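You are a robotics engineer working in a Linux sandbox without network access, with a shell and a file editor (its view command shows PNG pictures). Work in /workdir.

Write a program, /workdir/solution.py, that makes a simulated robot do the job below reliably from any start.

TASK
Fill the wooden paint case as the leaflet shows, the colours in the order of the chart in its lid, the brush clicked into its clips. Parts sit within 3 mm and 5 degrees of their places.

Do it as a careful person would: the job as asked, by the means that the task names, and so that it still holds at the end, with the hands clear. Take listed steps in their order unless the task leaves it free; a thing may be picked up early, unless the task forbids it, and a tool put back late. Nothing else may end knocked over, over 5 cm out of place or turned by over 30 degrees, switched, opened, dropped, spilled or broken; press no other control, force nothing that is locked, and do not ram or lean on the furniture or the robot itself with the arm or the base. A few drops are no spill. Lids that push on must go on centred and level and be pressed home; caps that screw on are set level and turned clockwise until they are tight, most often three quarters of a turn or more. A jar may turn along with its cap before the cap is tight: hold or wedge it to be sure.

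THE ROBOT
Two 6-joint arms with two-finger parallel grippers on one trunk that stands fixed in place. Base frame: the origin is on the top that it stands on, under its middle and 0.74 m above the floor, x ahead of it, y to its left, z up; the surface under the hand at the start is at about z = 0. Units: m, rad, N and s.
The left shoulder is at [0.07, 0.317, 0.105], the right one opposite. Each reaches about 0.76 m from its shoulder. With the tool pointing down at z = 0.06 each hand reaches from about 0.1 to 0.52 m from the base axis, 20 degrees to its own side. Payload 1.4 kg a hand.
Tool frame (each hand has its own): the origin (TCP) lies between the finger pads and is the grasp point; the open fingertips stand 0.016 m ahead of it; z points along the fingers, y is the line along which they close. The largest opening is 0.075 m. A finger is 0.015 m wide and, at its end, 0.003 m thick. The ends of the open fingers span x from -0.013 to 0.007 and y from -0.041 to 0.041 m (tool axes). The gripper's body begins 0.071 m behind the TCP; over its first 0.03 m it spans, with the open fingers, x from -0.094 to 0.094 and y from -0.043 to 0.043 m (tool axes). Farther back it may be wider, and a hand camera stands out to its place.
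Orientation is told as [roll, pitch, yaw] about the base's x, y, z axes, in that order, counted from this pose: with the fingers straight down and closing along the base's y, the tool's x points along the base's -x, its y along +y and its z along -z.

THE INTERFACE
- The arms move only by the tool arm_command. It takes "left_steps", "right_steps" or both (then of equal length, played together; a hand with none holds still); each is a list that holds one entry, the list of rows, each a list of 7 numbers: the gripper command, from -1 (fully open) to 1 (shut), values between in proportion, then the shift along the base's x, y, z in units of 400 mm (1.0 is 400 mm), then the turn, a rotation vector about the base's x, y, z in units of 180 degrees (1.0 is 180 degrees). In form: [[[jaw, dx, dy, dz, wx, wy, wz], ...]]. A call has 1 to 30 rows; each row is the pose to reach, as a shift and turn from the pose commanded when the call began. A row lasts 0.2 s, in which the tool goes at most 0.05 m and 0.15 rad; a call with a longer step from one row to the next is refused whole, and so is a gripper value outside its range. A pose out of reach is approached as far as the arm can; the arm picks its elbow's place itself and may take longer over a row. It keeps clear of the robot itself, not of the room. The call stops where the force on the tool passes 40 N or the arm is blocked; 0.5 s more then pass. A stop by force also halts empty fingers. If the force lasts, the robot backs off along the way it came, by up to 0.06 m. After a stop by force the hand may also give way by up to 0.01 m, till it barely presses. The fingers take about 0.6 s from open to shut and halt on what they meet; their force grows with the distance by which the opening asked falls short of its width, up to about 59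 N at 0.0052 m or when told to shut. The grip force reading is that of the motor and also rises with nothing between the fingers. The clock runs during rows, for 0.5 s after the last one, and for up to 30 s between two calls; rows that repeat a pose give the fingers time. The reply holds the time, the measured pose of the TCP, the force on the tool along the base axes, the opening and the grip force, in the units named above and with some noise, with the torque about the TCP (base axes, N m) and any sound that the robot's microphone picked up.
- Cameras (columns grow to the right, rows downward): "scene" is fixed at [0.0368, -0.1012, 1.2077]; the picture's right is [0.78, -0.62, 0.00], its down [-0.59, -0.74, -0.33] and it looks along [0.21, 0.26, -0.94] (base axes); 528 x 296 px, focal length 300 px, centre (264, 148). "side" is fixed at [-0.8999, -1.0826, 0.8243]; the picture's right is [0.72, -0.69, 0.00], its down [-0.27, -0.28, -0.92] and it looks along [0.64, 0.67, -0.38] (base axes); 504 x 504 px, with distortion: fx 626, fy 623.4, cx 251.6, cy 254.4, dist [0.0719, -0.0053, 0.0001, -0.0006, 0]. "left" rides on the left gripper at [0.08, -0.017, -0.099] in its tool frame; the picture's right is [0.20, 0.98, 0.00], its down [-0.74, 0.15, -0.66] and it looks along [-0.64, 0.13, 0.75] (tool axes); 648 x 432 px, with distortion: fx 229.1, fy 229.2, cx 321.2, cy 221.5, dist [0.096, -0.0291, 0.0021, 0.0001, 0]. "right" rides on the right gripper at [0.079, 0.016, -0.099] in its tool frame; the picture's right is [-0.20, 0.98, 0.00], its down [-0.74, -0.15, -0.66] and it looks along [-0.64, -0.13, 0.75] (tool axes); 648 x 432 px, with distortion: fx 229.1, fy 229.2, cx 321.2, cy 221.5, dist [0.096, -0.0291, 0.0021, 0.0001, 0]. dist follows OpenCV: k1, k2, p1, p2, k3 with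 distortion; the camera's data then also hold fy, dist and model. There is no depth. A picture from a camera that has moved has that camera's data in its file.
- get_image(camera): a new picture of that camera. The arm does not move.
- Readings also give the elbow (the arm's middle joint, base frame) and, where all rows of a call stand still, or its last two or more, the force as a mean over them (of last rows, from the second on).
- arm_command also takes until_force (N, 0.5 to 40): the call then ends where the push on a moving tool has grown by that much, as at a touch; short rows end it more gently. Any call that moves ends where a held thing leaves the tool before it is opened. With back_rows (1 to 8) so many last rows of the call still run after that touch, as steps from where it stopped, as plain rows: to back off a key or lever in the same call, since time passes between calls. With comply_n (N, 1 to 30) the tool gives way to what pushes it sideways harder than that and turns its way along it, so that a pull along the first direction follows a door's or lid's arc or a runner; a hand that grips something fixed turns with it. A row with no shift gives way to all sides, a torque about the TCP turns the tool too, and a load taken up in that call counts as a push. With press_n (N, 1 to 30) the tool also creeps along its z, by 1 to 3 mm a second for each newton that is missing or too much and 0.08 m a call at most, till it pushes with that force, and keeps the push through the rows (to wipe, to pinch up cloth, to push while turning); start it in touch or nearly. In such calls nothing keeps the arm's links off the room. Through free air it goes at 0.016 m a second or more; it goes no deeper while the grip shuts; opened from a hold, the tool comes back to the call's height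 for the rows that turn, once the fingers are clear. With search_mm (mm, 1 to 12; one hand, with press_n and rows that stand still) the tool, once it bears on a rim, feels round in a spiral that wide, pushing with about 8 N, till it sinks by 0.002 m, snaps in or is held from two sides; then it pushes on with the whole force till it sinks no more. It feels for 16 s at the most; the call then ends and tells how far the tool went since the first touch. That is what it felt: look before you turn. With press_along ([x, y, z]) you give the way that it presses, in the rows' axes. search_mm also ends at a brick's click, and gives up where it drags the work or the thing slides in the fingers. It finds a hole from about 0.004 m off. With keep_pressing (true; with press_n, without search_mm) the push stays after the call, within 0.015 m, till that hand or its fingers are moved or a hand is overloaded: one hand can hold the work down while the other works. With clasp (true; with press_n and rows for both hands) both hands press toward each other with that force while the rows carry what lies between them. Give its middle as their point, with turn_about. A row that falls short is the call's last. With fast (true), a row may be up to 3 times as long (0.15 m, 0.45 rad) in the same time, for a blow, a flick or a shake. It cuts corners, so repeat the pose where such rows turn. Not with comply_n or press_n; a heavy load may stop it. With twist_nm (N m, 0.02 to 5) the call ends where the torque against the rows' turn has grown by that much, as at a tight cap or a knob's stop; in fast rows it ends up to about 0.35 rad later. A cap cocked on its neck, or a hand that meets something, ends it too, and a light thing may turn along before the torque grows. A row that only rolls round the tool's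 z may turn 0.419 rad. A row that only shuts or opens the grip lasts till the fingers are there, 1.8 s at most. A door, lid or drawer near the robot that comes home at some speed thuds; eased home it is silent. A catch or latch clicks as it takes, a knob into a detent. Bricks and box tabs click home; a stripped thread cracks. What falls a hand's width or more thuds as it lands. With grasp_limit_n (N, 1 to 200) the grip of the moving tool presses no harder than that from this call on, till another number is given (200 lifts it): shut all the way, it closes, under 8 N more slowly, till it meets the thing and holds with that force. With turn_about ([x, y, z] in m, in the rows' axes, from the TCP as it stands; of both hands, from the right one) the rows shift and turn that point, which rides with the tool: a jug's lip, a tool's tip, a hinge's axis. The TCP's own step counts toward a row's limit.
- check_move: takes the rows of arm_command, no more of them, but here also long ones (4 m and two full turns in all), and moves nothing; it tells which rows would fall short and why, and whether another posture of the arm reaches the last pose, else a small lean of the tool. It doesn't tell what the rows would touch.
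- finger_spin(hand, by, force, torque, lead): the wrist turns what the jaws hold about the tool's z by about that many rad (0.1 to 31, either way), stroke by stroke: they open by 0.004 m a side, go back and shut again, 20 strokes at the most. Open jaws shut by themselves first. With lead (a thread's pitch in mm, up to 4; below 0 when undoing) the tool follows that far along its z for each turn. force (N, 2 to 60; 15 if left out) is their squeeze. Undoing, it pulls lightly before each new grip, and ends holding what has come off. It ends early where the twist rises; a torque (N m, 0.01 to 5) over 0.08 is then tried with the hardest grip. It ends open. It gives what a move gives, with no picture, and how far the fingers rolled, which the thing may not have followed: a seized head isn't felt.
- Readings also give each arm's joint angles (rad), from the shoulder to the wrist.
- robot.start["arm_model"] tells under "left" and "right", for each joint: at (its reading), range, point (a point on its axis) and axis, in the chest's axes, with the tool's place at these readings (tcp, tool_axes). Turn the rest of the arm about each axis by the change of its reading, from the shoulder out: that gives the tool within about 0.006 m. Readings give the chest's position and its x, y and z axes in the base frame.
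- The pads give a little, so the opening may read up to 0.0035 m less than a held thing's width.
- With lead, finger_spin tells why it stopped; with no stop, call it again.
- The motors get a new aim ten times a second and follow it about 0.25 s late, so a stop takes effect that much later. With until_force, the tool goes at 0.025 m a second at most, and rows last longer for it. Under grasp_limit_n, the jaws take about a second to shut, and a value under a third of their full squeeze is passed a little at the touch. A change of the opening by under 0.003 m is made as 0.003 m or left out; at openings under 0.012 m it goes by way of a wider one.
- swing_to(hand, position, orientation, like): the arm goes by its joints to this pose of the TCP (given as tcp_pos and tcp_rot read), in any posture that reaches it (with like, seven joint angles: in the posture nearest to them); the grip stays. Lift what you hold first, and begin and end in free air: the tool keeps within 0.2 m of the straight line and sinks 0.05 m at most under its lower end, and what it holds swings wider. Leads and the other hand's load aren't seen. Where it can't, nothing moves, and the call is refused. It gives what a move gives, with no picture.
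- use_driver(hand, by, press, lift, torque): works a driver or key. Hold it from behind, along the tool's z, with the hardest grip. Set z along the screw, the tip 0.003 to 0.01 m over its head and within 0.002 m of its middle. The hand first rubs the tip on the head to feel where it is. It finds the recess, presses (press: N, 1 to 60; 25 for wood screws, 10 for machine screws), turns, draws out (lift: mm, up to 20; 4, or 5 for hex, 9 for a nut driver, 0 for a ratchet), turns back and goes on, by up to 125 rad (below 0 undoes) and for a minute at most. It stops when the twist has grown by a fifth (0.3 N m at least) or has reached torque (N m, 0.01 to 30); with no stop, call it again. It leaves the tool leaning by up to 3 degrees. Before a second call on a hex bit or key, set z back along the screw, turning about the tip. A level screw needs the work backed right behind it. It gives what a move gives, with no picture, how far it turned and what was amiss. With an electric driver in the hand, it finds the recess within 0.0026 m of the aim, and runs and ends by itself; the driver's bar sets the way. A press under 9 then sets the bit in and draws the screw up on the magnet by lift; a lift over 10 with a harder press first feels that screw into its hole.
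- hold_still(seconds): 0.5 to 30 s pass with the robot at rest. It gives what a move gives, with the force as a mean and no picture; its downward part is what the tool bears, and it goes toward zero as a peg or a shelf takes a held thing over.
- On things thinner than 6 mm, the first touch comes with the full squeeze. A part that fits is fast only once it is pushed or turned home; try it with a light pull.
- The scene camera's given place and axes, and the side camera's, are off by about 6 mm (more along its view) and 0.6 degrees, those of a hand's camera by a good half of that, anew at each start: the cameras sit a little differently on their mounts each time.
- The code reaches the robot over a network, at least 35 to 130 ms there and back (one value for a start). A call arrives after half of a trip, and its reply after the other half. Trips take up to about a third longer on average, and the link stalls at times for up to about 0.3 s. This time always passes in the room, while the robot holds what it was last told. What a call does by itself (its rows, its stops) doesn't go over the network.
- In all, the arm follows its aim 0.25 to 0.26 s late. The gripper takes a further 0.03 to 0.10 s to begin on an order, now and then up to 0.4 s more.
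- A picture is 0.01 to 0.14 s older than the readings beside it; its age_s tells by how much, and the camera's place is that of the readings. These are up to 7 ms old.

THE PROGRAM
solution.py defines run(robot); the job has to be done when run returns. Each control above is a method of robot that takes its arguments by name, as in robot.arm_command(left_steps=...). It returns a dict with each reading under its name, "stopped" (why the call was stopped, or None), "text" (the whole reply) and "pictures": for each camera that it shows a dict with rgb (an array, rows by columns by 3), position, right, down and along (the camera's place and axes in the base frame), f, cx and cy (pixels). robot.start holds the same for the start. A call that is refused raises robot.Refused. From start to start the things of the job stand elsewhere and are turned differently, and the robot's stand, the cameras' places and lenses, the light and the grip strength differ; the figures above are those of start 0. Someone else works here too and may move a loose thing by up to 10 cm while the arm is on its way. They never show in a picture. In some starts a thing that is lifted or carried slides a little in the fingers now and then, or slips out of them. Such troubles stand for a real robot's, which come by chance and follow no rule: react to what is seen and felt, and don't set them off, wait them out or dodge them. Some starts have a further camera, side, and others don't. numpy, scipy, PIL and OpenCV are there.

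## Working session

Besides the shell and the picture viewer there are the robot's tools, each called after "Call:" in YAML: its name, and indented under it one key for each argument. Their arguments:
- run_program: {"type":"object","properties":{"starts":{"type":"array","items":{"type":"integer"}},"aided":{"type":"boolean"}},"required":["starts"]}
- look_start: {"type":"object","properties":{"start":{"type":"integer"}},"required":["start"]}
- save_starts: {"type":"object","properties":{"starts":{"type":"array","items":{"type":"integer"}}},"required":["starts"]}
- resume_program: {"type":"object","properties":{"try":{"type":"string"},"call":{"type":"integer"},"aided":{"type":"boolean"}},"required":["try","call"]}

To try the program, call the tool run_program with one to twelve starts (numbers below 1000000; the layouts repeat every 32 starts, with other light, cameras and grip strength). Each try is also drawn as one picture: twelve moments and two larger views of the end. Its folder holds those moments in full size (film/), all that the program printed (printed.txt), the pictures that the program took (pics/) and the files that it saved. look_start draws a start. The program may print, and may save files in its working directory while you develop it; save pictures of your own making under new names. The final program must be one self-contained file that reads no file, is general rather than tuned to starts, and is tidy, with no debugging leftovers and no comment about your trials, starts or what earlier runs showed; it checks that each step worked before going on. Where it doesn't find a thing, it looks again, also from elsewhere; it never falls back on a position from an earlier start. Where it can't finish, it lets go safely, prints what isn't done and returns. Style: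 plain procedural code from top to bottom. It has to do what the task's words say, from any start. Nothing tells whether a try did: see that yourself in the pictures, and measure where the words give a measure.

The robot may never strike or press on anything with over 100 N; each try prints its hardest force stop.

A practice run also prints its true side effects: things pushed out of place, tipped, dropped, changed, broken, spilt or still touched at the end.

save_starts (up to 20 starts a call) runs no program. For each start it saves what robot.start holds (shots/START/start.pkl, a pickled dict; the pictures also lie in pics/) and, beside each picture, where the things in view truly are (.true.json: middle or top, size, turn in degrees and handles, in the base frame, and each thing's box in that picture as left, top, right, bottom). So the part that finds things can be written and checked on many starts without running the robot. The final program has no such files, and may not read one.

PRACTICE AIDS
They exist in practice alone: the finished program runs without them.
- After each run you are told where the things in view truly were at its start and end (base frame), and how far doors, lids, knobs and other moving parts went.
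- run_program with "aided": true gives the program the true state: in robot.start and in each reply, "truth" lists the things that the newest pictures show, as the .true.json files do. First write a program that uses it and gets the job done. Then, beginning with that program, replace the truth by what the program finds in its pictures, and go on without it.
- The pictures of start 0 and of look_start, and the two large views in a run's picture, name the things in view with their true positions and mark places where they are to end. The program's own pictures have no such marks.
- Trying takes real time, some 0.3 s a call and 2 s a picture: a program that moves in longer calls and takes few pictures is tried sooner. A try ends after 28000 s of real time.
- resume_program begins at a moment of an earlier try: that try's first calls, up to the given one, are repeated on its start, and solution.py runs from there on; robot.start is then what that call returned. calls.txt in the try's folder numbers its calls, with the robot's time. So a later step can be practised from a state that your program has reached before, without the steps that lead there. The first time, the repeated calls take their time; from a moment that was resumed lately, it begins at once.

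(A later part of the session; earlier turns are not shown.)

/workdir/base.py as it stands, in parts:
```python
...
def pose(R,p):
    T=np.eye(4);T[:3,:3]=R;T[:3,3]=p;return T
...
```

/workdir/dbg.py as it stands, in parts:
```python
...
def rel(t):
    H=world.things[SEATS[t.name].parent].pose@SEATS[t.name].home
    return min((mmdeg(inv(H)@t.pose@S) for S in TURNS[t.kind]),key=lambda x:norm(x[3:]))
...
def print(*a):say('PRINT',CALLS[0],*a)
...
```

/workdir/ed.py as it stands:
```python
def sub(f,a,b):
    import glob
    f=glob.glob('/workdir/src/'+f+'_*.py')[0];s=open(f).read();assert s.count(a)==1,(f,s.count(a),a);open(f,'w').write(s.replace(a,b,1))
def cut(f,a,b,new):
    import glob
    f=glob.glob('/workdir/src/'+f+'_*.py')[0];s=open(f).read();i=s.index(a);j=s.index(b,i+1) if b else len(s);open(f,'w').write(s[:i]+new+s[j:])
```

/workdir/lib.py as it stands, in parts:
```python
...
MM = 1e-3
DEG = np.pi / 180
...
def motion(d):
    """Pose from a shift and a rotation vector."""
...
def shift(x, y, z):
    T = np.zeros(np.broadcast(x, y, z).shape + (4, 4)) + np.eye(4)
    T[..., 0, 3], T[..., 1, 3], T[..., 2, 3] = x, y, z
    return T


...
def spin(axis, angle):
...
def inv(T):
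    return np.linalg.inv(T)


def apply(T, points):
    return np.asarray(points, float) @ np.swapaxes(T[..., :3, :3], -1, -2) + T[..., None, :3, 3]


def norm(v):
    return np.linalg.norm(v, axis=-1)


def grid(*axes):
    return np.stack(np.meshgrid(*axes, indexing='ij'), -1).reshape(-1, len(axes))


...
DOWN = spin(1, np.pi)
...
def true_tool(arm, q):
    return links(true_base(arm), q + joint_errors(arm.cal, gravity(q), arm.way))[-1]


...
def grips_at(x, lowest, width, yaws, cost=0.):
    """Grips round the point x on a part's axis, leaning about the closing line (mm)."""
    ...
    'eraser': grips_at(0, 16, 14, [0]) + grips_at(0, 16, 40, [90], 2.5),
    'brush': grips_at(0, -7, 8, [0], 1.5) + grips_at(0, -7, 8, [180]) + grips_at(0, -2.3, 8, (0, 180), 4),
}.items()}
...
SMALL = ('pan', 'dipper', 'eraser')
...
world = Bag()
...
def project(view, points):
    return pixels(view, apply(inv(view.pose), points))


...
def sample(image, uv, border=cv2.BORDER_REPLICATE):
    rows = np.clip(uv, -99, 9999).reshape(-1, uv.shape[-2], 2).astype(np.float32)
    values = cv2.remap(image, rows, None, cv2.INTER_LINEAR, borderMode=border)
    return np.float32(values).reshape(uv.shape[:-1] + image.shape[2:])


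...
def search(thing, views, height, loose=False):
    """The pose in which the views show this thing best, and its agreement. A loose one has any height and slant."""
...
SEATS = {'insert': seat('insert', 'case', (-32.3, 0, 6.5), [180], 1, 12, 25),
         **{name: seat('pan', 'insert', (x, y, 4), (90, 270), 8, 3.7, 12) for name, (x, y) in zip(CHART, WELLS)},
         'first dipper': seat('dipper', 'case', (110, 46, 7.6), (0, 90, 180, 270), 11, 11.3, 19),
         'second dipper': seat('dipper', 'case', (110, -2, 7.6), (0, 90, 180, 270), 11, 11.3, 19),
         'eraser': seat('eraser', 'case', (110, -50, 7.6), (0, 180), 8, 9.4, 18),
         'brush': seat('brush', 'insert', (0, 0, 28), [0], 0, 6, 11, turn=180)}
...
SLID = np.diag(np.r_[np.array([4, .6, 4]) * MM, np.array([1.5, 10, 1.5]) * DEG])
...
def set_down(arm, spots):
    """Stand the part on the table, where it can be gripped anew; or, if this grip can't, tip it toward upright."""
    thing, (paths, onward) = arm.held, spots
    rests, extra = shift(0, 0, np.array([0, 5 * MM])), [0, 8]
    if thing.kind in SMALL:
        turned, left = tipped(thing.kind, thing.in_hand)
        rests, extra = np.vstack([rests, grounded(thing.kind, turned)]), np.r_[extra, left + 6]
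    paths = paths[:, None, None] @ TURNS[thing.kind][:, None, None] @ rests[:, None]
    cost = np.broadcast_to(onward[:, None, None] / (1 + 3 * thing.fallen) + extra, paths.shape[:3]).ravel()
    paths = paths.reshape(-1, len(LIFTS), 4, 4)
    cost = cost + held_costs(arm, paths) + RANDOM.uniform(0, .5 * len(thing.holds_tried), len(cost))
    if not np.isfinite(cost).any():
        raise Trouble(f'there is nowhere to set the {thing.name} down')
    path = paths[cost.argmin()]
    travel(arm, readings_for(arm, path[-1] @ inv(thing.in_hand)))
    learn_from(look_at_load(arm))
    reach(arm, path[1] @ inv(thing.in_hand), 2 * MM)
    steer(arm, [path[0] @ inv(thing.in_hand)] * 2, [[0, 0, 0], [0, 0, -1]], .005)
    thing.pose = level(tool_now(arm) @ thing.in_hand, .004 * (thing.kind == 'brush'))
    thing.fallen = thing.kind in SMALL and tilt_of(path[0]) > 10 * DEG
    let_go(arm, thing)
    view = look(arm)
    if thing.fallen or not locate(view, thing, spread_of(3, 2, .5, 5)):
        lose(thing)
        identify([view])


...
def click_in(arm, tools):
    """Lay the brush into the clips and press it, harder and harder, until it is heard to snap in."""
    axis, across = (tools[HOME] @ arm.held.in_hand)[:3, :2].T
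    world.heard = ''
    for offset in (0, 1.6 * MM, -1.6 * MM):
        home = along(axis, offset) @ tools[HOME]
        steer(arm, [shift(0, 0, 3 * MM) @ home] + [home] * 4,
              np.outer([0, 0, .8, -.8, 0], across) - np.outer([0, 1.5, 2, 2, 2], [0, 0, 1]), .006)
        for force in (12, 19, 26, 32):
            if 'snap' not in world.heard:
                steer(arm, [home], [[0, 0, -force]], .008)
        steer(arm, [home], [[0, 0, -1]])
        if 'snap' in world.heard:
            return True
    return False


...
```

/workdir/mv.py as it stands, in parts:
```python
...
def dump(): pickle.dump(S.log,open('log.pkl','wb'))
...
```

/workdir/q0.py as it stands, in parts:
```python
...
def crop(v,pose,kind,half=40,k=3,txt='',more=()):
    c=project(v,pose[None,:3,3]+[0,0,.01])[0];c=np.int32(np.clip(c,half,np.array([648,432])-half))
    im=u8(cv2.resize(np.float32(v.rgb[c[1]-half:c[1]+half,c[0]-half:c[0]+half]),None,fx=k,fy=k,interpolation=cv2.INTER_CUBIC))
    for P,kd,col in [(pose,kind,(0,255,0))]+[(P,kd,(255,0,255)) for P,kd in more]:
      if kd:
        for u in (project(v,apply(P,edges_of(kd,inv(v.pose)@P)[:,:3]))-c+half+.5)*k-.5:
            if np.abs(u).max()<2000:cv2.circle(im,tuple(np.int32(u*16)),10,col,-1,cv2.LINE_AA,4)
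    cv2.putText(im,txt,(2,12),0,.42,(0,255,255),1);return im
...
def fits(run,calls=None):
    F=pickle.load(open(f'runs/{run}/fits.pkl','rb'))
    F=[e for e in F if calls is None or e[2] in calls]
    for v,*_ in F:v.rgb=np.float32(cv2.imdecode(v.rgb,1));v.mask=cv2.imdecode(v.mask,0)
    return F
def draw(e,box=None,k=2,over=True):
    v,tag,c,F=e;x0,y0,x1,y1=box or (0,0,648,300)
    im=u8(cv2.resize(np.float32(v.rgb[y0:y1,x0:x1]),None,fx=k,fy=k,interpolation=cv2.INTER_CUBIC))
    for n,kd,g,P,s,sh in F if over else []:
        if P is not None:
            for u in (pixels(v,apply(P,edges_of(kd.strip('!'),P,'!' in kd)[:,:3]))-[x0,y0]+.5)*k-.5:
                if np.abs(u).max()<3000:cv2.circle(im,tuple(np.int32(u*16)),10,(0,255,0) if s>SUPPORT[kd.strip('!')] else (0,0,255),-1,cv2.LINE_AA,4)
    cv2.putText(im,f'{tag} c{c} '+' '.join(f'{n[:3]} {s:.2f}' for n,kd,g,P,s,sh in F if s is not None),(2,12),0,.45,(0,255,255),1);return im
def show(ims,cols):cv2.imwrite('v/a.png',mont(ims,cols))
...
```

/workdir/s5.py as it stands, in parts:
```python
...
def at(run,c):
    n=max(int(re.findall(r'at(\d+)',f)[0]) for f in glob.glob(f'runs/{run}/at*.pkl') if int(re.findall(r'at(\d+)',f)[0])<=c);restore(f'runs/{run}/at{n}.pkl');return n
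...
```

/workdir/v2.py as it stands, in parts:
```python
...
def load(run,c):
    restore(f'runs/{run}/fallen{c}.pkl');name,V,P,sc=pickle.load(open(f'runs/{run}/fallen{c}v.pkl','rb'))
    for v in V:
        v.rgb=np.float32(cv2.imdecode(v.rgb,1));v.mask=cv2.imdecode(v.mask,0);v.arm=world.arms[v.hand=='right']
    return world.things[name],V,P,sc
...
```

```bash
cd /workdir; cat > z5.py <<'E'
from s5 import *
def clicks(run):
    L=open(f'runs/{run}/log.txt').read().split('\n');JL=pickle.load(open(f'runs/{run}/joints.pkl','rb'));out=[]
    for i,l in enumerate(L):
        m=re.match(r' +c(\d+) CLICK (\w+)',l)
        if not m:continue
        k=next(k for k in range(i,0,-1) if ' rel [' in L[k]);c0=int(re.match(r' +c(\d+)',L[k])[1]);rel=np.array(L[k].split('rel [')[1].strip(' ]').split(),float)
        at(run,c0);home=world.things['insert'].pose@SEATS['brush'].home
        J=[j for j in JL if j[0]<=int(m[1])];j0=[j for j in J if j[0]<c0][-1];arm=world.arms[j0[1]=='right']
        T0=true_tool(arm,j0[3]);P0=home@motion(rel*np.r_[[MM]*3,[DEG]*3])
        rows=[(np.r_[rel[:3]+((true_tool(arm,j[3])@inv(T0)@P0-P0)[:3,3]@home[:3,:3])*1e3],j[4]@home[:3,:3]) for j in J if j[0]>c0]
        out.append((m[2],c0,arm.name,j0[3]/DEG,(inv(home)@T0)[:3,2],rows))
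    return out
if __name__=='__main__':
  for d in sorted(glob.glob('runs/02[0124]_start*')):
    run=d[5:]
    for ok,c0,h,q,z,rows in clicks(run)[:3]:
        s=' '.join('(%.0f %.0f %.0f|%.0f)'%(*p,F[2]) for p,F in rows[:5 if ok=='False' else -1][-5:])
        print(run[1:3]+'_'+run[9:],ok[0],len(rows),h[0],'q2 %d'%q[1],s)
E
python3 z5.py
```

```text
20_40 T 3 l q2 49 (-0 0 -0|3) (-3 3 -3|10)
20_42 T 2 l q2 38 (-1 1 -1|4)
20_43 T 3 l q2 48 (-1 1 -1|1) (1 3 -4|10)
20_44 T 5 l q2 -3 (1 0 0|3) (4 -1 -3|14) (8 -1 -8|19) (10 -2 -11|22)
20_46 T 4 l q2 12 (-1 0 1|3) (-1 1 -1|12) (-2 2 -1|18)
20_47 T 10 l q2 56 (-5 5 -19|30) (-1 -0 -4|1) (2 0 -5|1) (2 2 -7|11) (1 3 -9|17)
20_48 T 4 l q2 50 (1 3 -2|-1) (1 4 -4|13) (2 4 -6|17)
20_49 T 4 r q2 44 (-0 1 -1|2) (1 3 -6|11) (1 5 -8|16)
20_50 T 3 l q2 41 (0 -0 -1|2) (-0 1 -3|10)
20_52 T 2 l q2 52 (0 -1 -1|2)
20_53 T 3 r q2 23 (-2 0 -1|4) (-5 -2 -9|12)
20_55 T 4 l q2 46 (1 2 -0|2) (2 5 -4|14) (4 5 -7|19)
21_51 T 4 l q2 44 (1 1 -0|1) (0 3 -3|11) (0 4 -5|16)
21_54 T 3 l q2 25 (-0 1 -0|2) (-1 1 -1|11)
21_57 T 4 l q2 13 (0 -1 0|3) (-1 0 -1|11) (-0 0 -2|16)
21_58 T 16 l q2 33 (-6 6 -20|26) (-0 1 -4|-2) (-3 1 -5|1) (-5 2 -8|8) (-6 4 -10|15)
21_59 T 5 l q2 45 (-0 1 -1|1) (0 0 -2|13) (0 0 -3|17) (1 0 -5|24)
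21_60 T 3 l q2 32 (1 -1 0|2) (0 -0 -1|12)
21_61 F 18 l q2 13 (1 1 7|7) (2 1 6|16) (2 0 5|22) (-0 -0 2|28) (-0 -1 0|32)
21_61 F 18 l q2 12 (1 -0 7|6) (2 -1 6|17) (1 -1 5|24) (0 -2 2|29) (-0 -2 0|33)
21_61 F 18 l q2 13 (0 -1 7|6) (1 -1 6|15) (1 -1 5|22) (-1 -2 3|29) (-1 -3 -0|33)
21_62 T 4 l q2 21 (1 -0 -1|4) (2 0 -2|9) (4 0 -4|18)
21_63 T 3 l q2 40 (-1 0 -1|2) (-2 1 -2|12)
22_120 T 3 r q2 51 (-2 -1 -4|1) (-0 2 -8|8)
22_64 T 3 l q2 0 (-2 -0 1|5) (-2 0 0|12)
22_65 T 5 r q2 47 (2 0 -0|2) (3 3 -5|12) (4 6 -9|17) (5 7 -15|24)
22_66 F 18 l q2 40 (0 -1 0|2) (1 0 -1|11) (0 -0 -2|19) (0 0 -3|24) (-1 2 -6|29)
22_66 F 18 l q2 39 (1 -0 -2|3) (1 -0 -3|11) (1 -0 -5|18) (1 0 -5|22) (-1 1 -8|27)
22_66 T 16 l q2 39 (-1 3 -9|27) (1 1 -1|-1) (-3 1 -4|2) (-3 1 -5|9) (-4 2 -6|15)
22_69 T 4 l q2 43 (-0 -0 -0|2) (-0 1 -2|11) (-0 1 -2|17)
22_77 T 4 l q2 50 (-0 -0 0|3) (-0 -2 -3|12) (1 -3 -5|17)
22_78 T 3 l q2 16 (-1 -0 2|3) (-2 -0 0|12)
22_79 T 16 l q2 47 (-5 6 -18|28) (0 -0 -4|0) (-4 -1 -4|2) (-4 2 -7|10) (-6 3 -9|17)
22_88 T 3 l q2 20 (-1 1 0|3) (-1 1 -0|14)
24_256 T 4 l q2 5 (-1 -1 0|5) (-2 -1 -1|14) (-2 -1 -1|18)
24_257 T 4 l q2 25 (1 -1 0|3) (0 -2 -0|13) (0 -1 -1|19)
24_258 F 18 l q2 39 (1 0 -1|5) (1 1 -2|10) (0 0 -3|16) (1 0 -4|23) (-1 2 -11|25)
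24_258 F 18 l q2 35 (-1 0 -1|2) (-3 2 -6|9) (-3 2 -7|15) (-3 3 -8|21) (-5 3 -10|27)
24_258 F 18 l q2 34 (-2 1 -2|2) (-4 2 -5|9) (-4 2 -6|17) (-4 3 -7|22) (-6 4 -9|27)
24_259 T 5 l q2 2 (2 0 -1|2) (2 2 -3|11) (3 4 -4|17) (5 6 -8|21)
24_260 T 3 l q2 48 (0 -0 -1|3) (0 1 -2|11)
24_261 T 2 l q2 42 (1 -0 0|2)
24_262 T 4 l q2 41 (1 1 -1|1) (-0 3 -3|12) (-0 2 -4|17)
24_263 T 4 l q2 3 (0 -0 -1|3) (-0 -0 -1|11) (-0 0 -2|18)
24_265 T 3 l q2 4 (0 1 -0|3) (0 2 -1|13)
24_281 T 3 l q2 11 (1 2 -0|3) (-0 2 -1|11)
24_282 T 4 l q2 31 (-2 1 -1|3) (-1 3 -4|11) (-2 4 -5|16)
```

```bash
cd /workdir; cat > z6.py <<'E'
from s5 import *
F=fits('024_start258',(582,594,616,628,653))
ims=[]
for e in F:
    ims.append(draw(e,(170,0,470,330),2,False))
ims=ims[:6];show(ims,3);print([e[2] for e in F])
im=cv2.imread('v/a.png');cv2.imwrite('v/a.png',cv2.resize(im,None,fx=.8,fy=.8,interpolation=cv2.INTER_AREA))
E
python3 z6.py
```

```text
[582, 594, 616, 628, 653]
```

View /workdir/v/a.png

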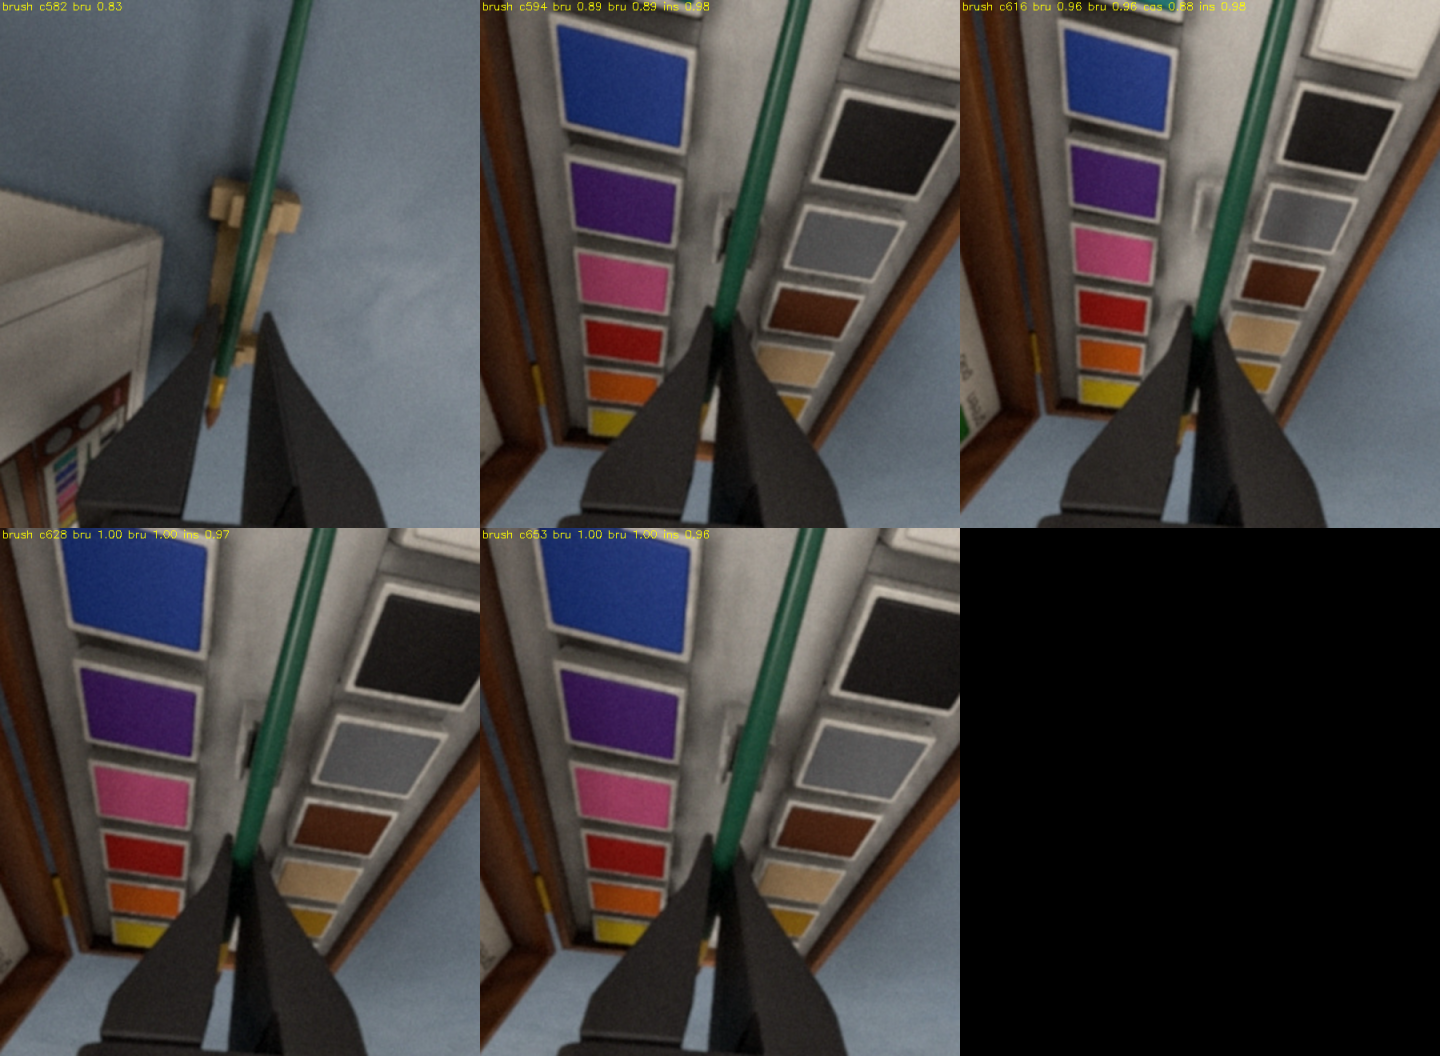

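```bash
cd /workdir; cat > z6.py <<'E'
from z5 import *
for d in sorted(glob.glob('runs/02[0124]_start*')):
    run=d[5:];L=open(d+'/log.txt').read().split('\n')
    I=[i for i,l in enumerate(L) if 'CLICK' in l]
    if not I:continue
    C=clicks(run);JL=pickle.load(open(f'runs/{run}/joints.pkl','rb'))
    ok,c0,h,q,z,rows=C[0];arm=world.arms[h=='right'];at(run,c0);home=world.things['insert'].pose@SEATS['brush'].home
    x=(inv(home)@true_tool(arm,q*DEG))[0,0]
    k=next(k for k in range(I[0],0,-1) if L[k].startswith('brush call'))
    loads=[re.search(r'(SLID)? \[(\S+) \S+ (\S+) .*\] w',l) for l in L[k:I[0]] if ' load ' in l]
    locs=[re.search(r'\) \[(\S+) \S+ (\S+)',l) for l in L[k:I[0]] if 'loc brush' in l]
    if x<0 or len(rows)>6:print(run[1:3]+'_'+run[9:],'ferrule side' if x>0 else 'handle side','lean %d'%(np.arcsin(z[0])/DEG),[(c[0][0],len(c[5])) for c in C][:3],'loc',[m and (m[1],m[2]) for m in locs],'load',[m[2]+'S'*bool(m[1]) for m in loads])
E
python3 z6.py | tr -d "'"
```

```text
20_43 handle side lean 8 [(T, 3)] loc [(3.0, -0.3), (-2.8, -0.2)] load [1.4, 0.9, 0.9]
20_47 handle side lean 8 [(T, 10)] loc [(-1.0, -0.3), (-1.2, -1.1)] load [-1.8, -2.2, -2.4]
20_53 handle side lean 27 [(T, 3)] loc [(2.5, -2.2), (1.7, -1.3)] load [2.5, 0.97,, 0.9, 0.6]
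21_58 handle side lean 25 [(T, 16)] loc [(-1.7, -0.9), (1.0, -1.2)] load [1.0, 1.0,, 0.3, -0.0]
21_61 handle side lean -2 [(F, 18), (F, 18), (F, 18)] loc [(-1.0, 0.1), (0.8, -0.6)] load [1.4, 1.0,, 0.6, 0.0]
22_65 handle side lean 0 [(T, 5)] loc [(-3.2, 1.5), (0.3, -1.0)] load [1.2, 0.8, 0.9]
22_66 handle side lean 0 [(F, 18), (F, 18), (T, 16)] loc [(-0.1, 1.0), (-1.7, -0.9)] load [0.7, 0.5, 1.0]
22_79 handle side lean 19 [(T, 16)] loc [(-3.3, 1.4), (-0.3, 0.1)] load [1.8, 1.4, 0.93,, -0.0, 0.4, 0.94,]
24_258 handle side lean 1 [(F, 18), (F, 18), (F, 18)] loc [(0.0, -0.3), (0.7, -1.0)] load [1.4, 1.7, 2.0, 1.4]
24_260 handle side lean 9 [(T, 3)] loc [(-0.2, -0.7), (-0.0, -0.2)] load [-0.5, -0.5, -0.6]
24_282 handle side lean 16 [(T, 4)] loc [(-1.1, -0.9), (-1.1, 0.3)] load [0.4, 0.6, 0.4]
```

```bash
cd /workdir; cat > z3.py <<'E'
from ed import *
sub('j','''    """Lay the brush into the clips and press it, harder and harder, until it is heard to snap in."""
''','''    """Lay the brush into the clips and press it, harder and harder, until it is heard to snap in.

    It snaps in at one place only, which the camera may not be able to tell, so it is tried further along as well.
    """
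''')
sub('j','for offset in (0, 1.6 * MM, -1.6 * MM):','for offset in np.array([0, -1.8, 1.8, -3.6, 3.6, -5.4, 5.4]) * MM:')
sub('j','for force in (12, 19, 26, 32):','for force in (12, 19, 26, 32)[:2 + len(arm.held.ways_tried)]:')
sub('j','''    rests, extra = shift(0, 0, np.array([0, 5 * MM])), [0, 8]
''','''    extra = 8 * np.arange(2 if thing.kind in SMALL else 4)
    rests = shift(0, 0, extra / 8 * 5 * MM)
''')
sub('j','''    extra = 8 * np.arange(2 if thing.kind in SMALL else 4)
    rests = shift(0, 0, extra / 8 * 5 * MM)
''','''    drops = np.arange(2 if thing.kind in SMALL else 4)
    rests, extra = shift(0, 0, 5 * MM * drops), 8 * drops
''')
sub('c','grips_at(0, -7, 8, [0], 1.5) + grips_at(0, -7, 8, [180]) + grips_at(0, -2.3, 8, (0, 180), 4),',
 '(grips_at(0, -7, 8, [0], 2.5) + grips_at(0, -7, 8, [180])\n              + grips_at(0, -2.3, 8, [0], 6) + grips_at(0, -2.3, 8, [180], 4)),')
E
python3 z3.py
grep -n -E "white|PRINT|SEEK|found" runs/024_start262/log.txt | cut -c1-190 | tail -32; echo;  grep -n -E "white|PRINT|SEEK|found" runs/024_start263/log.txt | cut -c1-190 | tail -22
```

```text
277:   c540 DOWN white True true [0.369, -0.442, 0.008] tilt 180 in case frame [317.2 80.9 8.0]
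278:   SEEK white 540
279:   c546 FALLEN white on_table 0.65 ('[361.1 -450.7 0.0]', 'up', '[0.0 0.0 1.0]') last [365.4 -451.5 0.0] true [0.369, -0.442, 0.008] tilt 180 in case frame [317.2 80.9 8.0] 1.6s
280:   found True
281:white call 546 ('right', 1.1, 'w', 36, 'lean', 0, '', '') 0.2s
282:   c548 loc white (0.88, 1.0) [-1.2 0.2 -2.8 -0.0 -0.4 -0.2] 
283:   c550 loc white (0.88, 1.0) [0.4 -0.5 0.7 -0.1 -0.3 0.4] 
296:   c567 IN white [2.0 0.2 0.7] ok
298:   c571 seat white True n1  0.98/0.77 [-0.9 -0.5 -1.7 -0.3 -3.4] 0.98/0.77 [-2.5 -0.1 -4.2 -0.5 -3.1] TRUE [-179.7 76.3 -1.5]
391:   c689 seat white False n1  0.80/0.77 [-0.2 0.2 -0.5 -0.4 -0.2] 1.00/0.77 [-0.2 -0.8 -6.7 -6.6 -0.5] TRUE [-179.7 76.3 -1.5]
399:white call 689 None 4.6s
401:   LOST white (0.98, 0.77)
402:PRINT 689 the white cannot be gripped
403:   SEEK white 690
407:   c697 seat white False n3  0.90/0.64 [-0.2 -0.8 -0.1 2.6 -0.9] 0.94/0.64 [0.9 -3.0 -3.3 3.2 -7.4] TRUE [-179.7 76.3 -1.5]
408:   found True
409:white call 697 None 4.2s
411:   LOST white (0.98, 0.77)
412:PRINT 697 the white cannot be gripped
413:   SEEK white 698
417:   c706 seat white True n3  0.94/0.64 [-0.2 -0.6 -0.1 2.8 -3.1] 0.90/0.64 [-0.8 -2.1 -2.0 2.7 -6.1] TRUE [-179.7 76.3 -1.5]
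418:   found True
446:   c712 seat white False n1  1.00/0.62 [-0.3 -0.7 -1.1 -0.9 -0.9] 1.00/0.62 [0.4 -0.1 -6.1 -3.7 -6.6] TRUE [-179.7 76.3 -1.5]
454:white call 712 None 4.3s
456:   LOST white (0.98, 0.77)
457:PRINT 712 the white cannot be gripped
458:   SEEK white 713
462:   c719 seat white True n3  0.88/0.64 [-0.8 -0.6 -0.2 2.8 0.1] 0.92/0.64 [-1.6 -3.7 -4.8 3.4 2.9] TRUE [-179.7 76.3 -1.5]
463:   found True
495:   c731 seat white False n1  0.97/0.62 [-0.2 -0.2 -0.6 0.9 0.4] 1.00/0.62 [-1.0 -1.3 -6.0 5.3 5.1] TRUE [-179.7 76.3 -1.5]
503:PRINT 733 not done: white
506:DONE 18 ['white']

6:PRINT 56 the insert is not where it was
253:white call 482 None 5.8s
255:   LOST white (0.64, 0.42)
256:PRINT 482 the white cannot be gripped
257:   SEEK white 483
258:   found True
259:white call 485 ('right', 1.1, 'w', 36, 'lean', 0, '', '') 0.2s
260:PRINT 486 no free way for the right arm
261:white call 486 ('left', 2.0, 'w', 36, 'lean', 16, '', '') 0.3s
262:   c488 loc white (1.0, 1.0) [-0.2 -0.0 -0.4 -0.1 0.5 0.0] 
263:   c490 loc white (1.0, 1.0) [0.2 -0.1 -0.4 -0.1 0.6 0.0] 
272:   c502 IN white [0.7 -1.8 0.4] ok
274:   c506 seat white True n1  1.00/0.77 [-0.2 0.2 -0.8 -0.3 0.5] 1.00/0.77 [-0.2 0.1 -1.2 -0.6 0.6] TRUE [-0.9 0.3 -1.5]
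367:   c628 seat white True n1  0.98/0.64 [-0.3 0.5 -0.5 -0.7 0.5] 0.96/0.64 [0.4 1.4 -1.9 -0.2 0.3] TRUE [-0.9 0.3 -1.5]
375:PRINT 630 The case is filled.
```

```bash
cd /workdir; sed -n '250,297p' runs/024_start262/log.txt | cut -c1-170; cat > z6.py <<'E'
from s5 import *
ims=[]
for run,cs in(('024_start262',(548,550,555,556,557,558,571)),('024_start263',(488,490,494,495,496,497,506))):
    F=fits(run,cs);n=0
    for v,tag,c,L in F:
        g=[x for x in L if x[0]=='white' and x[3] is not None]
        if g and n<5:ims.append(crop(v,v.pose@g[0][3],None,50,3,'%s c%d'%(run[-3:],c)));n+=1
    ims+=[ims[-1]*0]*(5-n)
show(ims,5)
E
python3 z6.py
```

```text
   c476 loc insert (0.89, 0.54) [0.1 -0.8 0.7 -0.1 0.1 0.1] 
   c476 seat black True n1  0.99/0.77 [0.4 0.2 -0.5 0.2 0.4] 0.99/0.77 [1.1 0.4 -0.9 0.7 -0.7] TRUE [-120.5 75.9 -1.5]
white call 476 ('right', 5.6, 'w', 24, 'lean', 24, '', 'via spot') 1.8s
   c480 loc white (1.0, 1.0) [-0.3 0.3 0.4 0.0 0.4 0.1] 
   c482 loc white (1.0, 1.0) [-0.3 -0.6 -0.2 -0.7 0.2 0.2] 
   !! 485 stopped in row 4 (right hand): the held thing left the tool; the comma ['stopped in row 4 (right hand): the held thing left the tool; the commanded pose is now 
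PRINT 485 the right arm stopped in row 4 (right hand): the held thing left the tool; the commanded pose is now the measured one
   LOST white (1.0, 1.0)
   SEEK white 488
   c495 FALLEN white on_table 0.68 ('[162.2 -223.3 16.0]', 'up', '[-0.0 0.0 -1.0]') last [161.0 -224.6 34.7] true [0.167, -0.219, 0.008] tilt 0 in case frame [112.6 -139.
   found True
white call 495 ('right', 15.3, 'w', 36, 'lean', 24, 'FALLEN', 'via spot') 1.7s
   c497 loc white (1.0, 1.0) [0.0 -0.5 1.8 0.1 -0.6 1.4] 
   c500 loc white (1.0, 1.0) [-0.5 -0.0 0.4 0.1 -0.6 0.5] 
   c508 load [0.93, 0.93]  [2.2 -0.2 1.1 0.2 -3.6 0.1] w35.1 F [-0.4 0.1 -0.7]
   c510 load [0.95, 0.88]  [1.7 -0.3 0.8 0.1 0.1 0.2] w35.1 F [0.3 -0.1 0.6]
   LOST white (0.88, 1.0)
   c516 DOWN white True true [0.443, -0.477, 0.012] tilt 90 in case frame [345.6 157.7 12.0]
   SEEK white 516
   c523 FALLEN white on_table 0.67 ('[427.1 -482.3 12.0]', 'up', '[1.0 0.0 0.0]') last [432.9 -485.6 0.0] true [0.443, -0.477, 0.012] tilt 90 in case frame [345.6 157.7 1
   found True
white call 523 ('right', 5.1, 'w', 36, 'lean', 0, 'FALLEN', 'via spot') 1.7s
   c526 loc white (1.0, 1.0) [-0.9 0.7 0.3 -0.3 0.1 1.7] 
   c528 loc white (1.0, 1.0) [-0.4 0.2 0.5 -0.1 0.0 -0.4] 
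   c532 load [1.0, 1.0]  [0.1 -0.1 1.1 -0.2 -1.0 -0.0] w35.4 F [0.1 -0.1 0.0]
   c534 load [0.96, 0.96]  [1.8 0.0 3.2 0.0 0.5 -0.1] w35.4 F [-0.2 -0.2 -0.6]
   LOST white (0.96, 1.0)
   c540 DOWN white True true [0.369, -0.442, 0.008] tilt 180 in case frame [317.2 80.9 8.0]
   SEEK white 540
   c546 FALLEN white on_table 0.65 ('[361.1 -450.7 0.0]', 'up', '[0.0 0.0 1.0]') last [365.4 -451.5 0.0] true [0.369, -0.442, 0.008] tilt 180 in case frame [317.2 80.9 8.
   found True
white call 546 ('right', 1.1, 'w', 36, 'lean', 0, '', '') 0.2s
   c548 loc white (0.88, 1.0) [-1.2 0.2 -2.8 -0.0 -0.4 -0.2] 
   c550 loc white (0.88, 1.0) [0.4 -0.5 0.7 -0.1 -0.3 0.4] 
   c554 load [0.95, 0.87]  [-0.9 -0.1 -0.9 -0.1 4.0 -0.0] w35.1 F [-0.3 -0.8 0.0]
   c556 load [0.97, 0.9]  [-1.3 0.1 -0.4 -0.3 4.2 0.1] w35.1 F [0.2 -0.6 0.6]
   c556 loc insert (0.93, 0.53) [-0.6 0.4 -0.1 0.1 -0.0 -0.2] rel [-0.9 -4.3 35.4 -8.3 -0.2 -0.2]
   c558 load [0.82, 0.87]  [-0.3 -0.1 -0.7 -0.3 1.2 0.4] w35.1 F [-0.7 -0.6 -0.2]
   c558 loc insert (0.93, 0.44) [-0.6 0.2 -0.2 0.1 0.2 0.1] rel [-1.5 -4.1 13.4 -8.0 2.9 -0.5]
   c560 load [0.97, 0.97]  [-1.3 -0.2 -0.7 0.1 3.5 0.0] w35.1 F [0.0 0.5 -0.1]
   c560 loc insert (0.95, 0.41) [0.5 -0.5 -0.0 0.0 0.0 0.1] rel [-1.3 -2.9 11.3 -7.8 -2.0 0.5]
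   c564 load [0.95, 0.97]  [-0.8 -0.1 -0.8 -0.3 3.2 0.2] w35.1 F [-0.5 -0.4 -0.4]
   c564 loc insert (0.94, 0.42) [-0.2 0.1 0.3 0.0 0.0 -0.0] rel [0.3 -3.9 12.1 -8.2 0.2 -0.4]
   pecks ['[-0.1 -0.4 -0.6]', '[1.3 -0.2 -2.4]']
   c567 load [0.98, 0.98]  [-2.3 -0.2 0.4 -0.1 3.0 0.2] w35.1 F [0.8 -1.6 0.7]
   c567 loc insert (0.95, 0.38) [-0.3 0.4 -0.2 0.1 0.0 0.2] rel [-2.0 0.1 0.2 0.7 0.1 -0.0]
   c567 IN white [2.0 0.2 0.7] ok
   c571 loc insert (0.95, 0.58) [-0.2 0.6 -0.5 0.1 -0.0 -0.1] 
```

View /workdir/v/a.png

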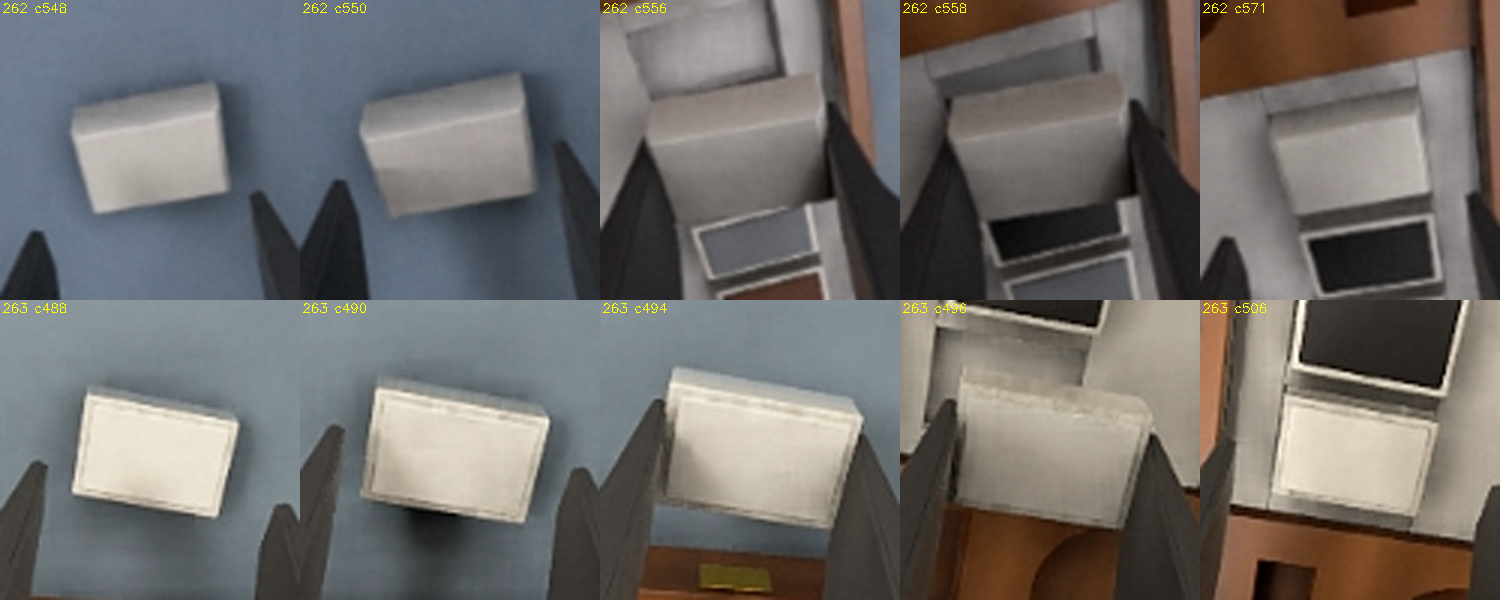

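```bash
cd /workdir; cat > z7.py <<'E'
from s5 import *
def furrow(view,pose):
    out=[]
    for k,(x,y) in enumerate([(12,18),(18,12)]*2):
        points=apply(pose@spin(2,k*np.pi/2),grid(np.linspace(4-x,x-4,15),y-np.linspace(.3,4.3,11),[15.3])*MM)
        shade=np.log(sample(view.rgb,project(view,points)).mean(1)+8).reshape(15,-1).mean(0)
        out.append((np.minimum(np.maximum.accumulate(shade),np.maximum.accumulate(shade[::-1])[::-1])-shade).max())
    return np.array(out)
if __name__=='__main__':
  D=[]
  for d in sorted(glob.glob('runs/02[0124]_start*')):
    run=d[5:];F=pickle.load(open(d+'/fits.pkl','rb'));L=open(d+'/log.txt').read()
    cs={int(c) for c in re.findall(r'c(\d+) loc white',L)};
    for v,tag,c,G in F:
        g=[x for x in G if x[0]==tag and x[1][:3]=='pan' and x[3] is not None]
        if not g or g[-1][4]<.65:continue
        P=g[-1][3];W=v.pose@P;down=W[2,2]<-.9
        if (tag=='white' and c in cs and abs(W[2,2])>.9 or down and len(G)<8) and W[2,3]<.02 and norm(P[:3,3])<.2:
            v.rgb=np.float32(cv2.imdecode(v.rgb,1))
            if down:P=P@shift(0,0,15.3*MM)@DOWN
            v.pose=np.eye(4);D.append((run[1:3]+'_'+run[9:],c,tag,down,norm(P[:3,3]),furrow(v,P),v,P))
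  for x in D:x[6].mask=None
  pickle.dump([x[:6]+(Bag(**{**vars(x[6]),'rgb':np.uint8(x[6].rgb)}),x[7]) for x in D],open('white.pkl','wb'))
  f=lambda x:np.sort(x[5])[1:].mean()
  up=[x for x in D if not x[3]];dn=[x for x in D if x[3]]
  print(len(up),np.percentile([f(x) for x in up],[2,5,10,25,50,90]).round(3).tolist())
  for x in sorted(up,key=f)[:12]:print('  up',*x[:3],'%.2f'%x[4],(x[5]*1e3).round().astype(int))
  for x in sorted(dn,key=f)[::-1][:12]:print('  down',*x[:3],'%.2f'%x[4],(x[5]*1e3).round().astype(int))
E
python3 z7.py
```

```text
123 [0.0, 0.0, 0.0, 0.004, 0.013, 0.032]
  up 20_42 500 white 0.18 [0 0 0 0]
  up 20_42 502 white 0.16 [0 0 0 0]
  up 20_48 487 white 0.18 [0 0 0 0]
  up 22_70 587 white 0.18 [0 0 0 0]
  up 22_71 528 white 0.19 [0 0 0 0]
  up 22_71 530 white 0.17 [0 0 0 0]
  up 22_78 550 white 0.16 [0 0 0 0]
  up 20_47 525 white 0.18 [0 0 0 0]
  up 22_78 548 white 0.18 [0 0 0 0]
  up 24_262 548 white 0.19 [0 0 0 0]
  up 24_261 630 white 0.18 [0 0 1 0]
  up 22_64 517 white 0.18 [0 0 0 1]
  down 24_262 500 white 0.17 [55  0  0  0]
  down 24_262 497 white 0.19 [16  4  0  0]
  down 21_57 388 teal 0.14 [ 0  0  3 11]
  down 21_56 542 grey 0.19 [0 1 0 0]
  down 21_59 466 brown 0.17 [0 0 1 0]
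  down 21_56 544 grey 0.17 [0 0 0 0]
  down 21_59 464 brown 0.19 [0 0 0 0]
```

```bash
cd /workdir; cat > z8.py <<'E'
from s5 import *
D=pickle.load(open('white.pkl','rb'));ims=[]
want=[('20_42',502),('20_48',487),('22_70',587),('22_71',530),('22_78',550),('20_47',525),('24_261',630),('22_64',517),('24_262',500),('24_262',497),('24_262',548),('24_262',550),('21_56',544),('21_59',466)]
for w in want:
  for x in D:
    if x[:2]==w:
        v=x[6];ims.append(crop(v,x[7],None,34,3,'%s c%d %s'%(x[0],x[1],x[2])));break
show(ims,7)
E
python3 z8.py
```

```text
(no output)
```

View /workdir/v/a.png

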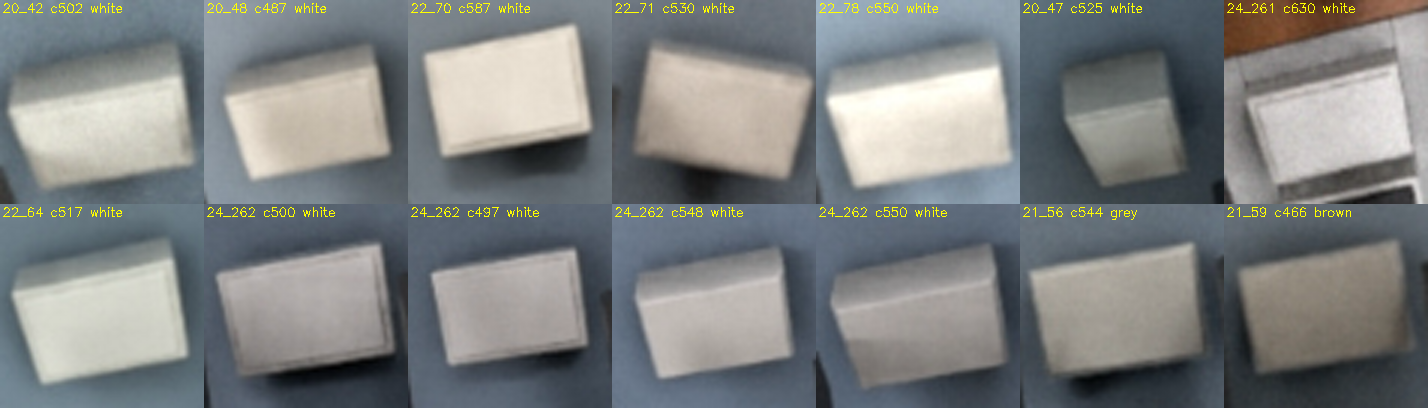

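```bash
cd /workdir; cat > z8.py <<'E'
from s5 import *
D=pickle.load(open('white.pkl','rb'))
def stat(view,pose,h,lo,hi):
    out=[]
    for k,(x,y) in enumerate([(12,18),(18,12)]*2):
        d=np.arange(lo-h,hi+h+.01,.25)
        points=apply(pose@spin(2,k*np.pi/2),grid(np.linspace(4-x,x-4,25),y-d,[15.4])*MM)
        uv=project(view,points).astype(np.float32)
        s=np.log(cv2.remap(np.float32(view.rgb).mean(2),uv[None],None,cv2.INTER_CUBIC)[0]+8).reshape(25,-1).mean(0);n=int(h/.25)
        out.append((s[:-2*n]+s[2*n:]-2*s[n:-n]).max())
    return np.array(out)
neg=lambda x:(x[3] and x[2]!='white') or (x[0]=='24_262' and x[1] in(548,550))
for h,lo,hi in((.5,1.5,3.5),(.75,1.5,3.5),(1,1.5,3.5),(1,2,4)):
    S=[(stat(x[6],x[7],h,lo,hi),x) for x in D]
    for nm,f in(('max',lambda s:s.max()),('top2',lambda s:np.sort(s)[2:].mean()),('ends',lambda s:s[::2].max())):
        print(h,lo,nm,'pos',(np.percentile([f(s) for s,x in S if not neg(x)],[0,2,5,10,25,50])*1e3).round().astype(int).tolist(),'neg',sorted(int(f(s)*1e3) for s,x in S if neg(x)))
E
python3 z8.py
```

```text
0.5 1.5 max pos [2, 8, 19, 29, 42, 64] neg [7, 7, 15, 15, 22, 22, 38]
0.5 1.5 top2 pos [1, 8, 15, 23, 37, 56] neg [5, 7, 9, 10, 14, 15, 31]
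0.5 1.5 ends pos [2, 7, 11, 20, 33, 55] neg [0, 1, 3, 5, 6, 7, 7]
0.75 1.5 max pos [0, 12, 34, 54, 73, 111] neg [13, 13, 28, 30, 38, 41, 85]
0.75 1.5 top2 pos [-3, 9, 25, 40, 63, 95] neg [9, 12, 18, 20, 26, 26, 61]
0.75 1.5 ends pos [0, 8, 12, 29, 57, 88] neg [1, 2, 3, 7, 9, 10, 13]
1 1.5 max pos [-7, 8, 49, 67, 96, 139] neg [17, 17, 39, 42, 51, 58, 141]
1 1.5 top2 pos [-13, 3, 31, 51, 75, 113] neg [10, 15, 25, 26, 33, 38, 91]
1 1.5 ends pos [-7, 0, 7, 34, 61, 100] neg [2, 3, 4, 9, 10, 11, 17]
1 2 max pos [0, 6, 25, 40, 54, 87] neg [17, 17, 39, 41, 42, 51, 58]
1 2 top2 pos [-1, 3, 24, 32, 46, 68] neg [10, 16, 22, 25, 26, 33, 38]
1 2 ends pos [-7, 0, 8, 22, 40, 71] neg [2, 4, 5, 9, 10, 11, 17]
```

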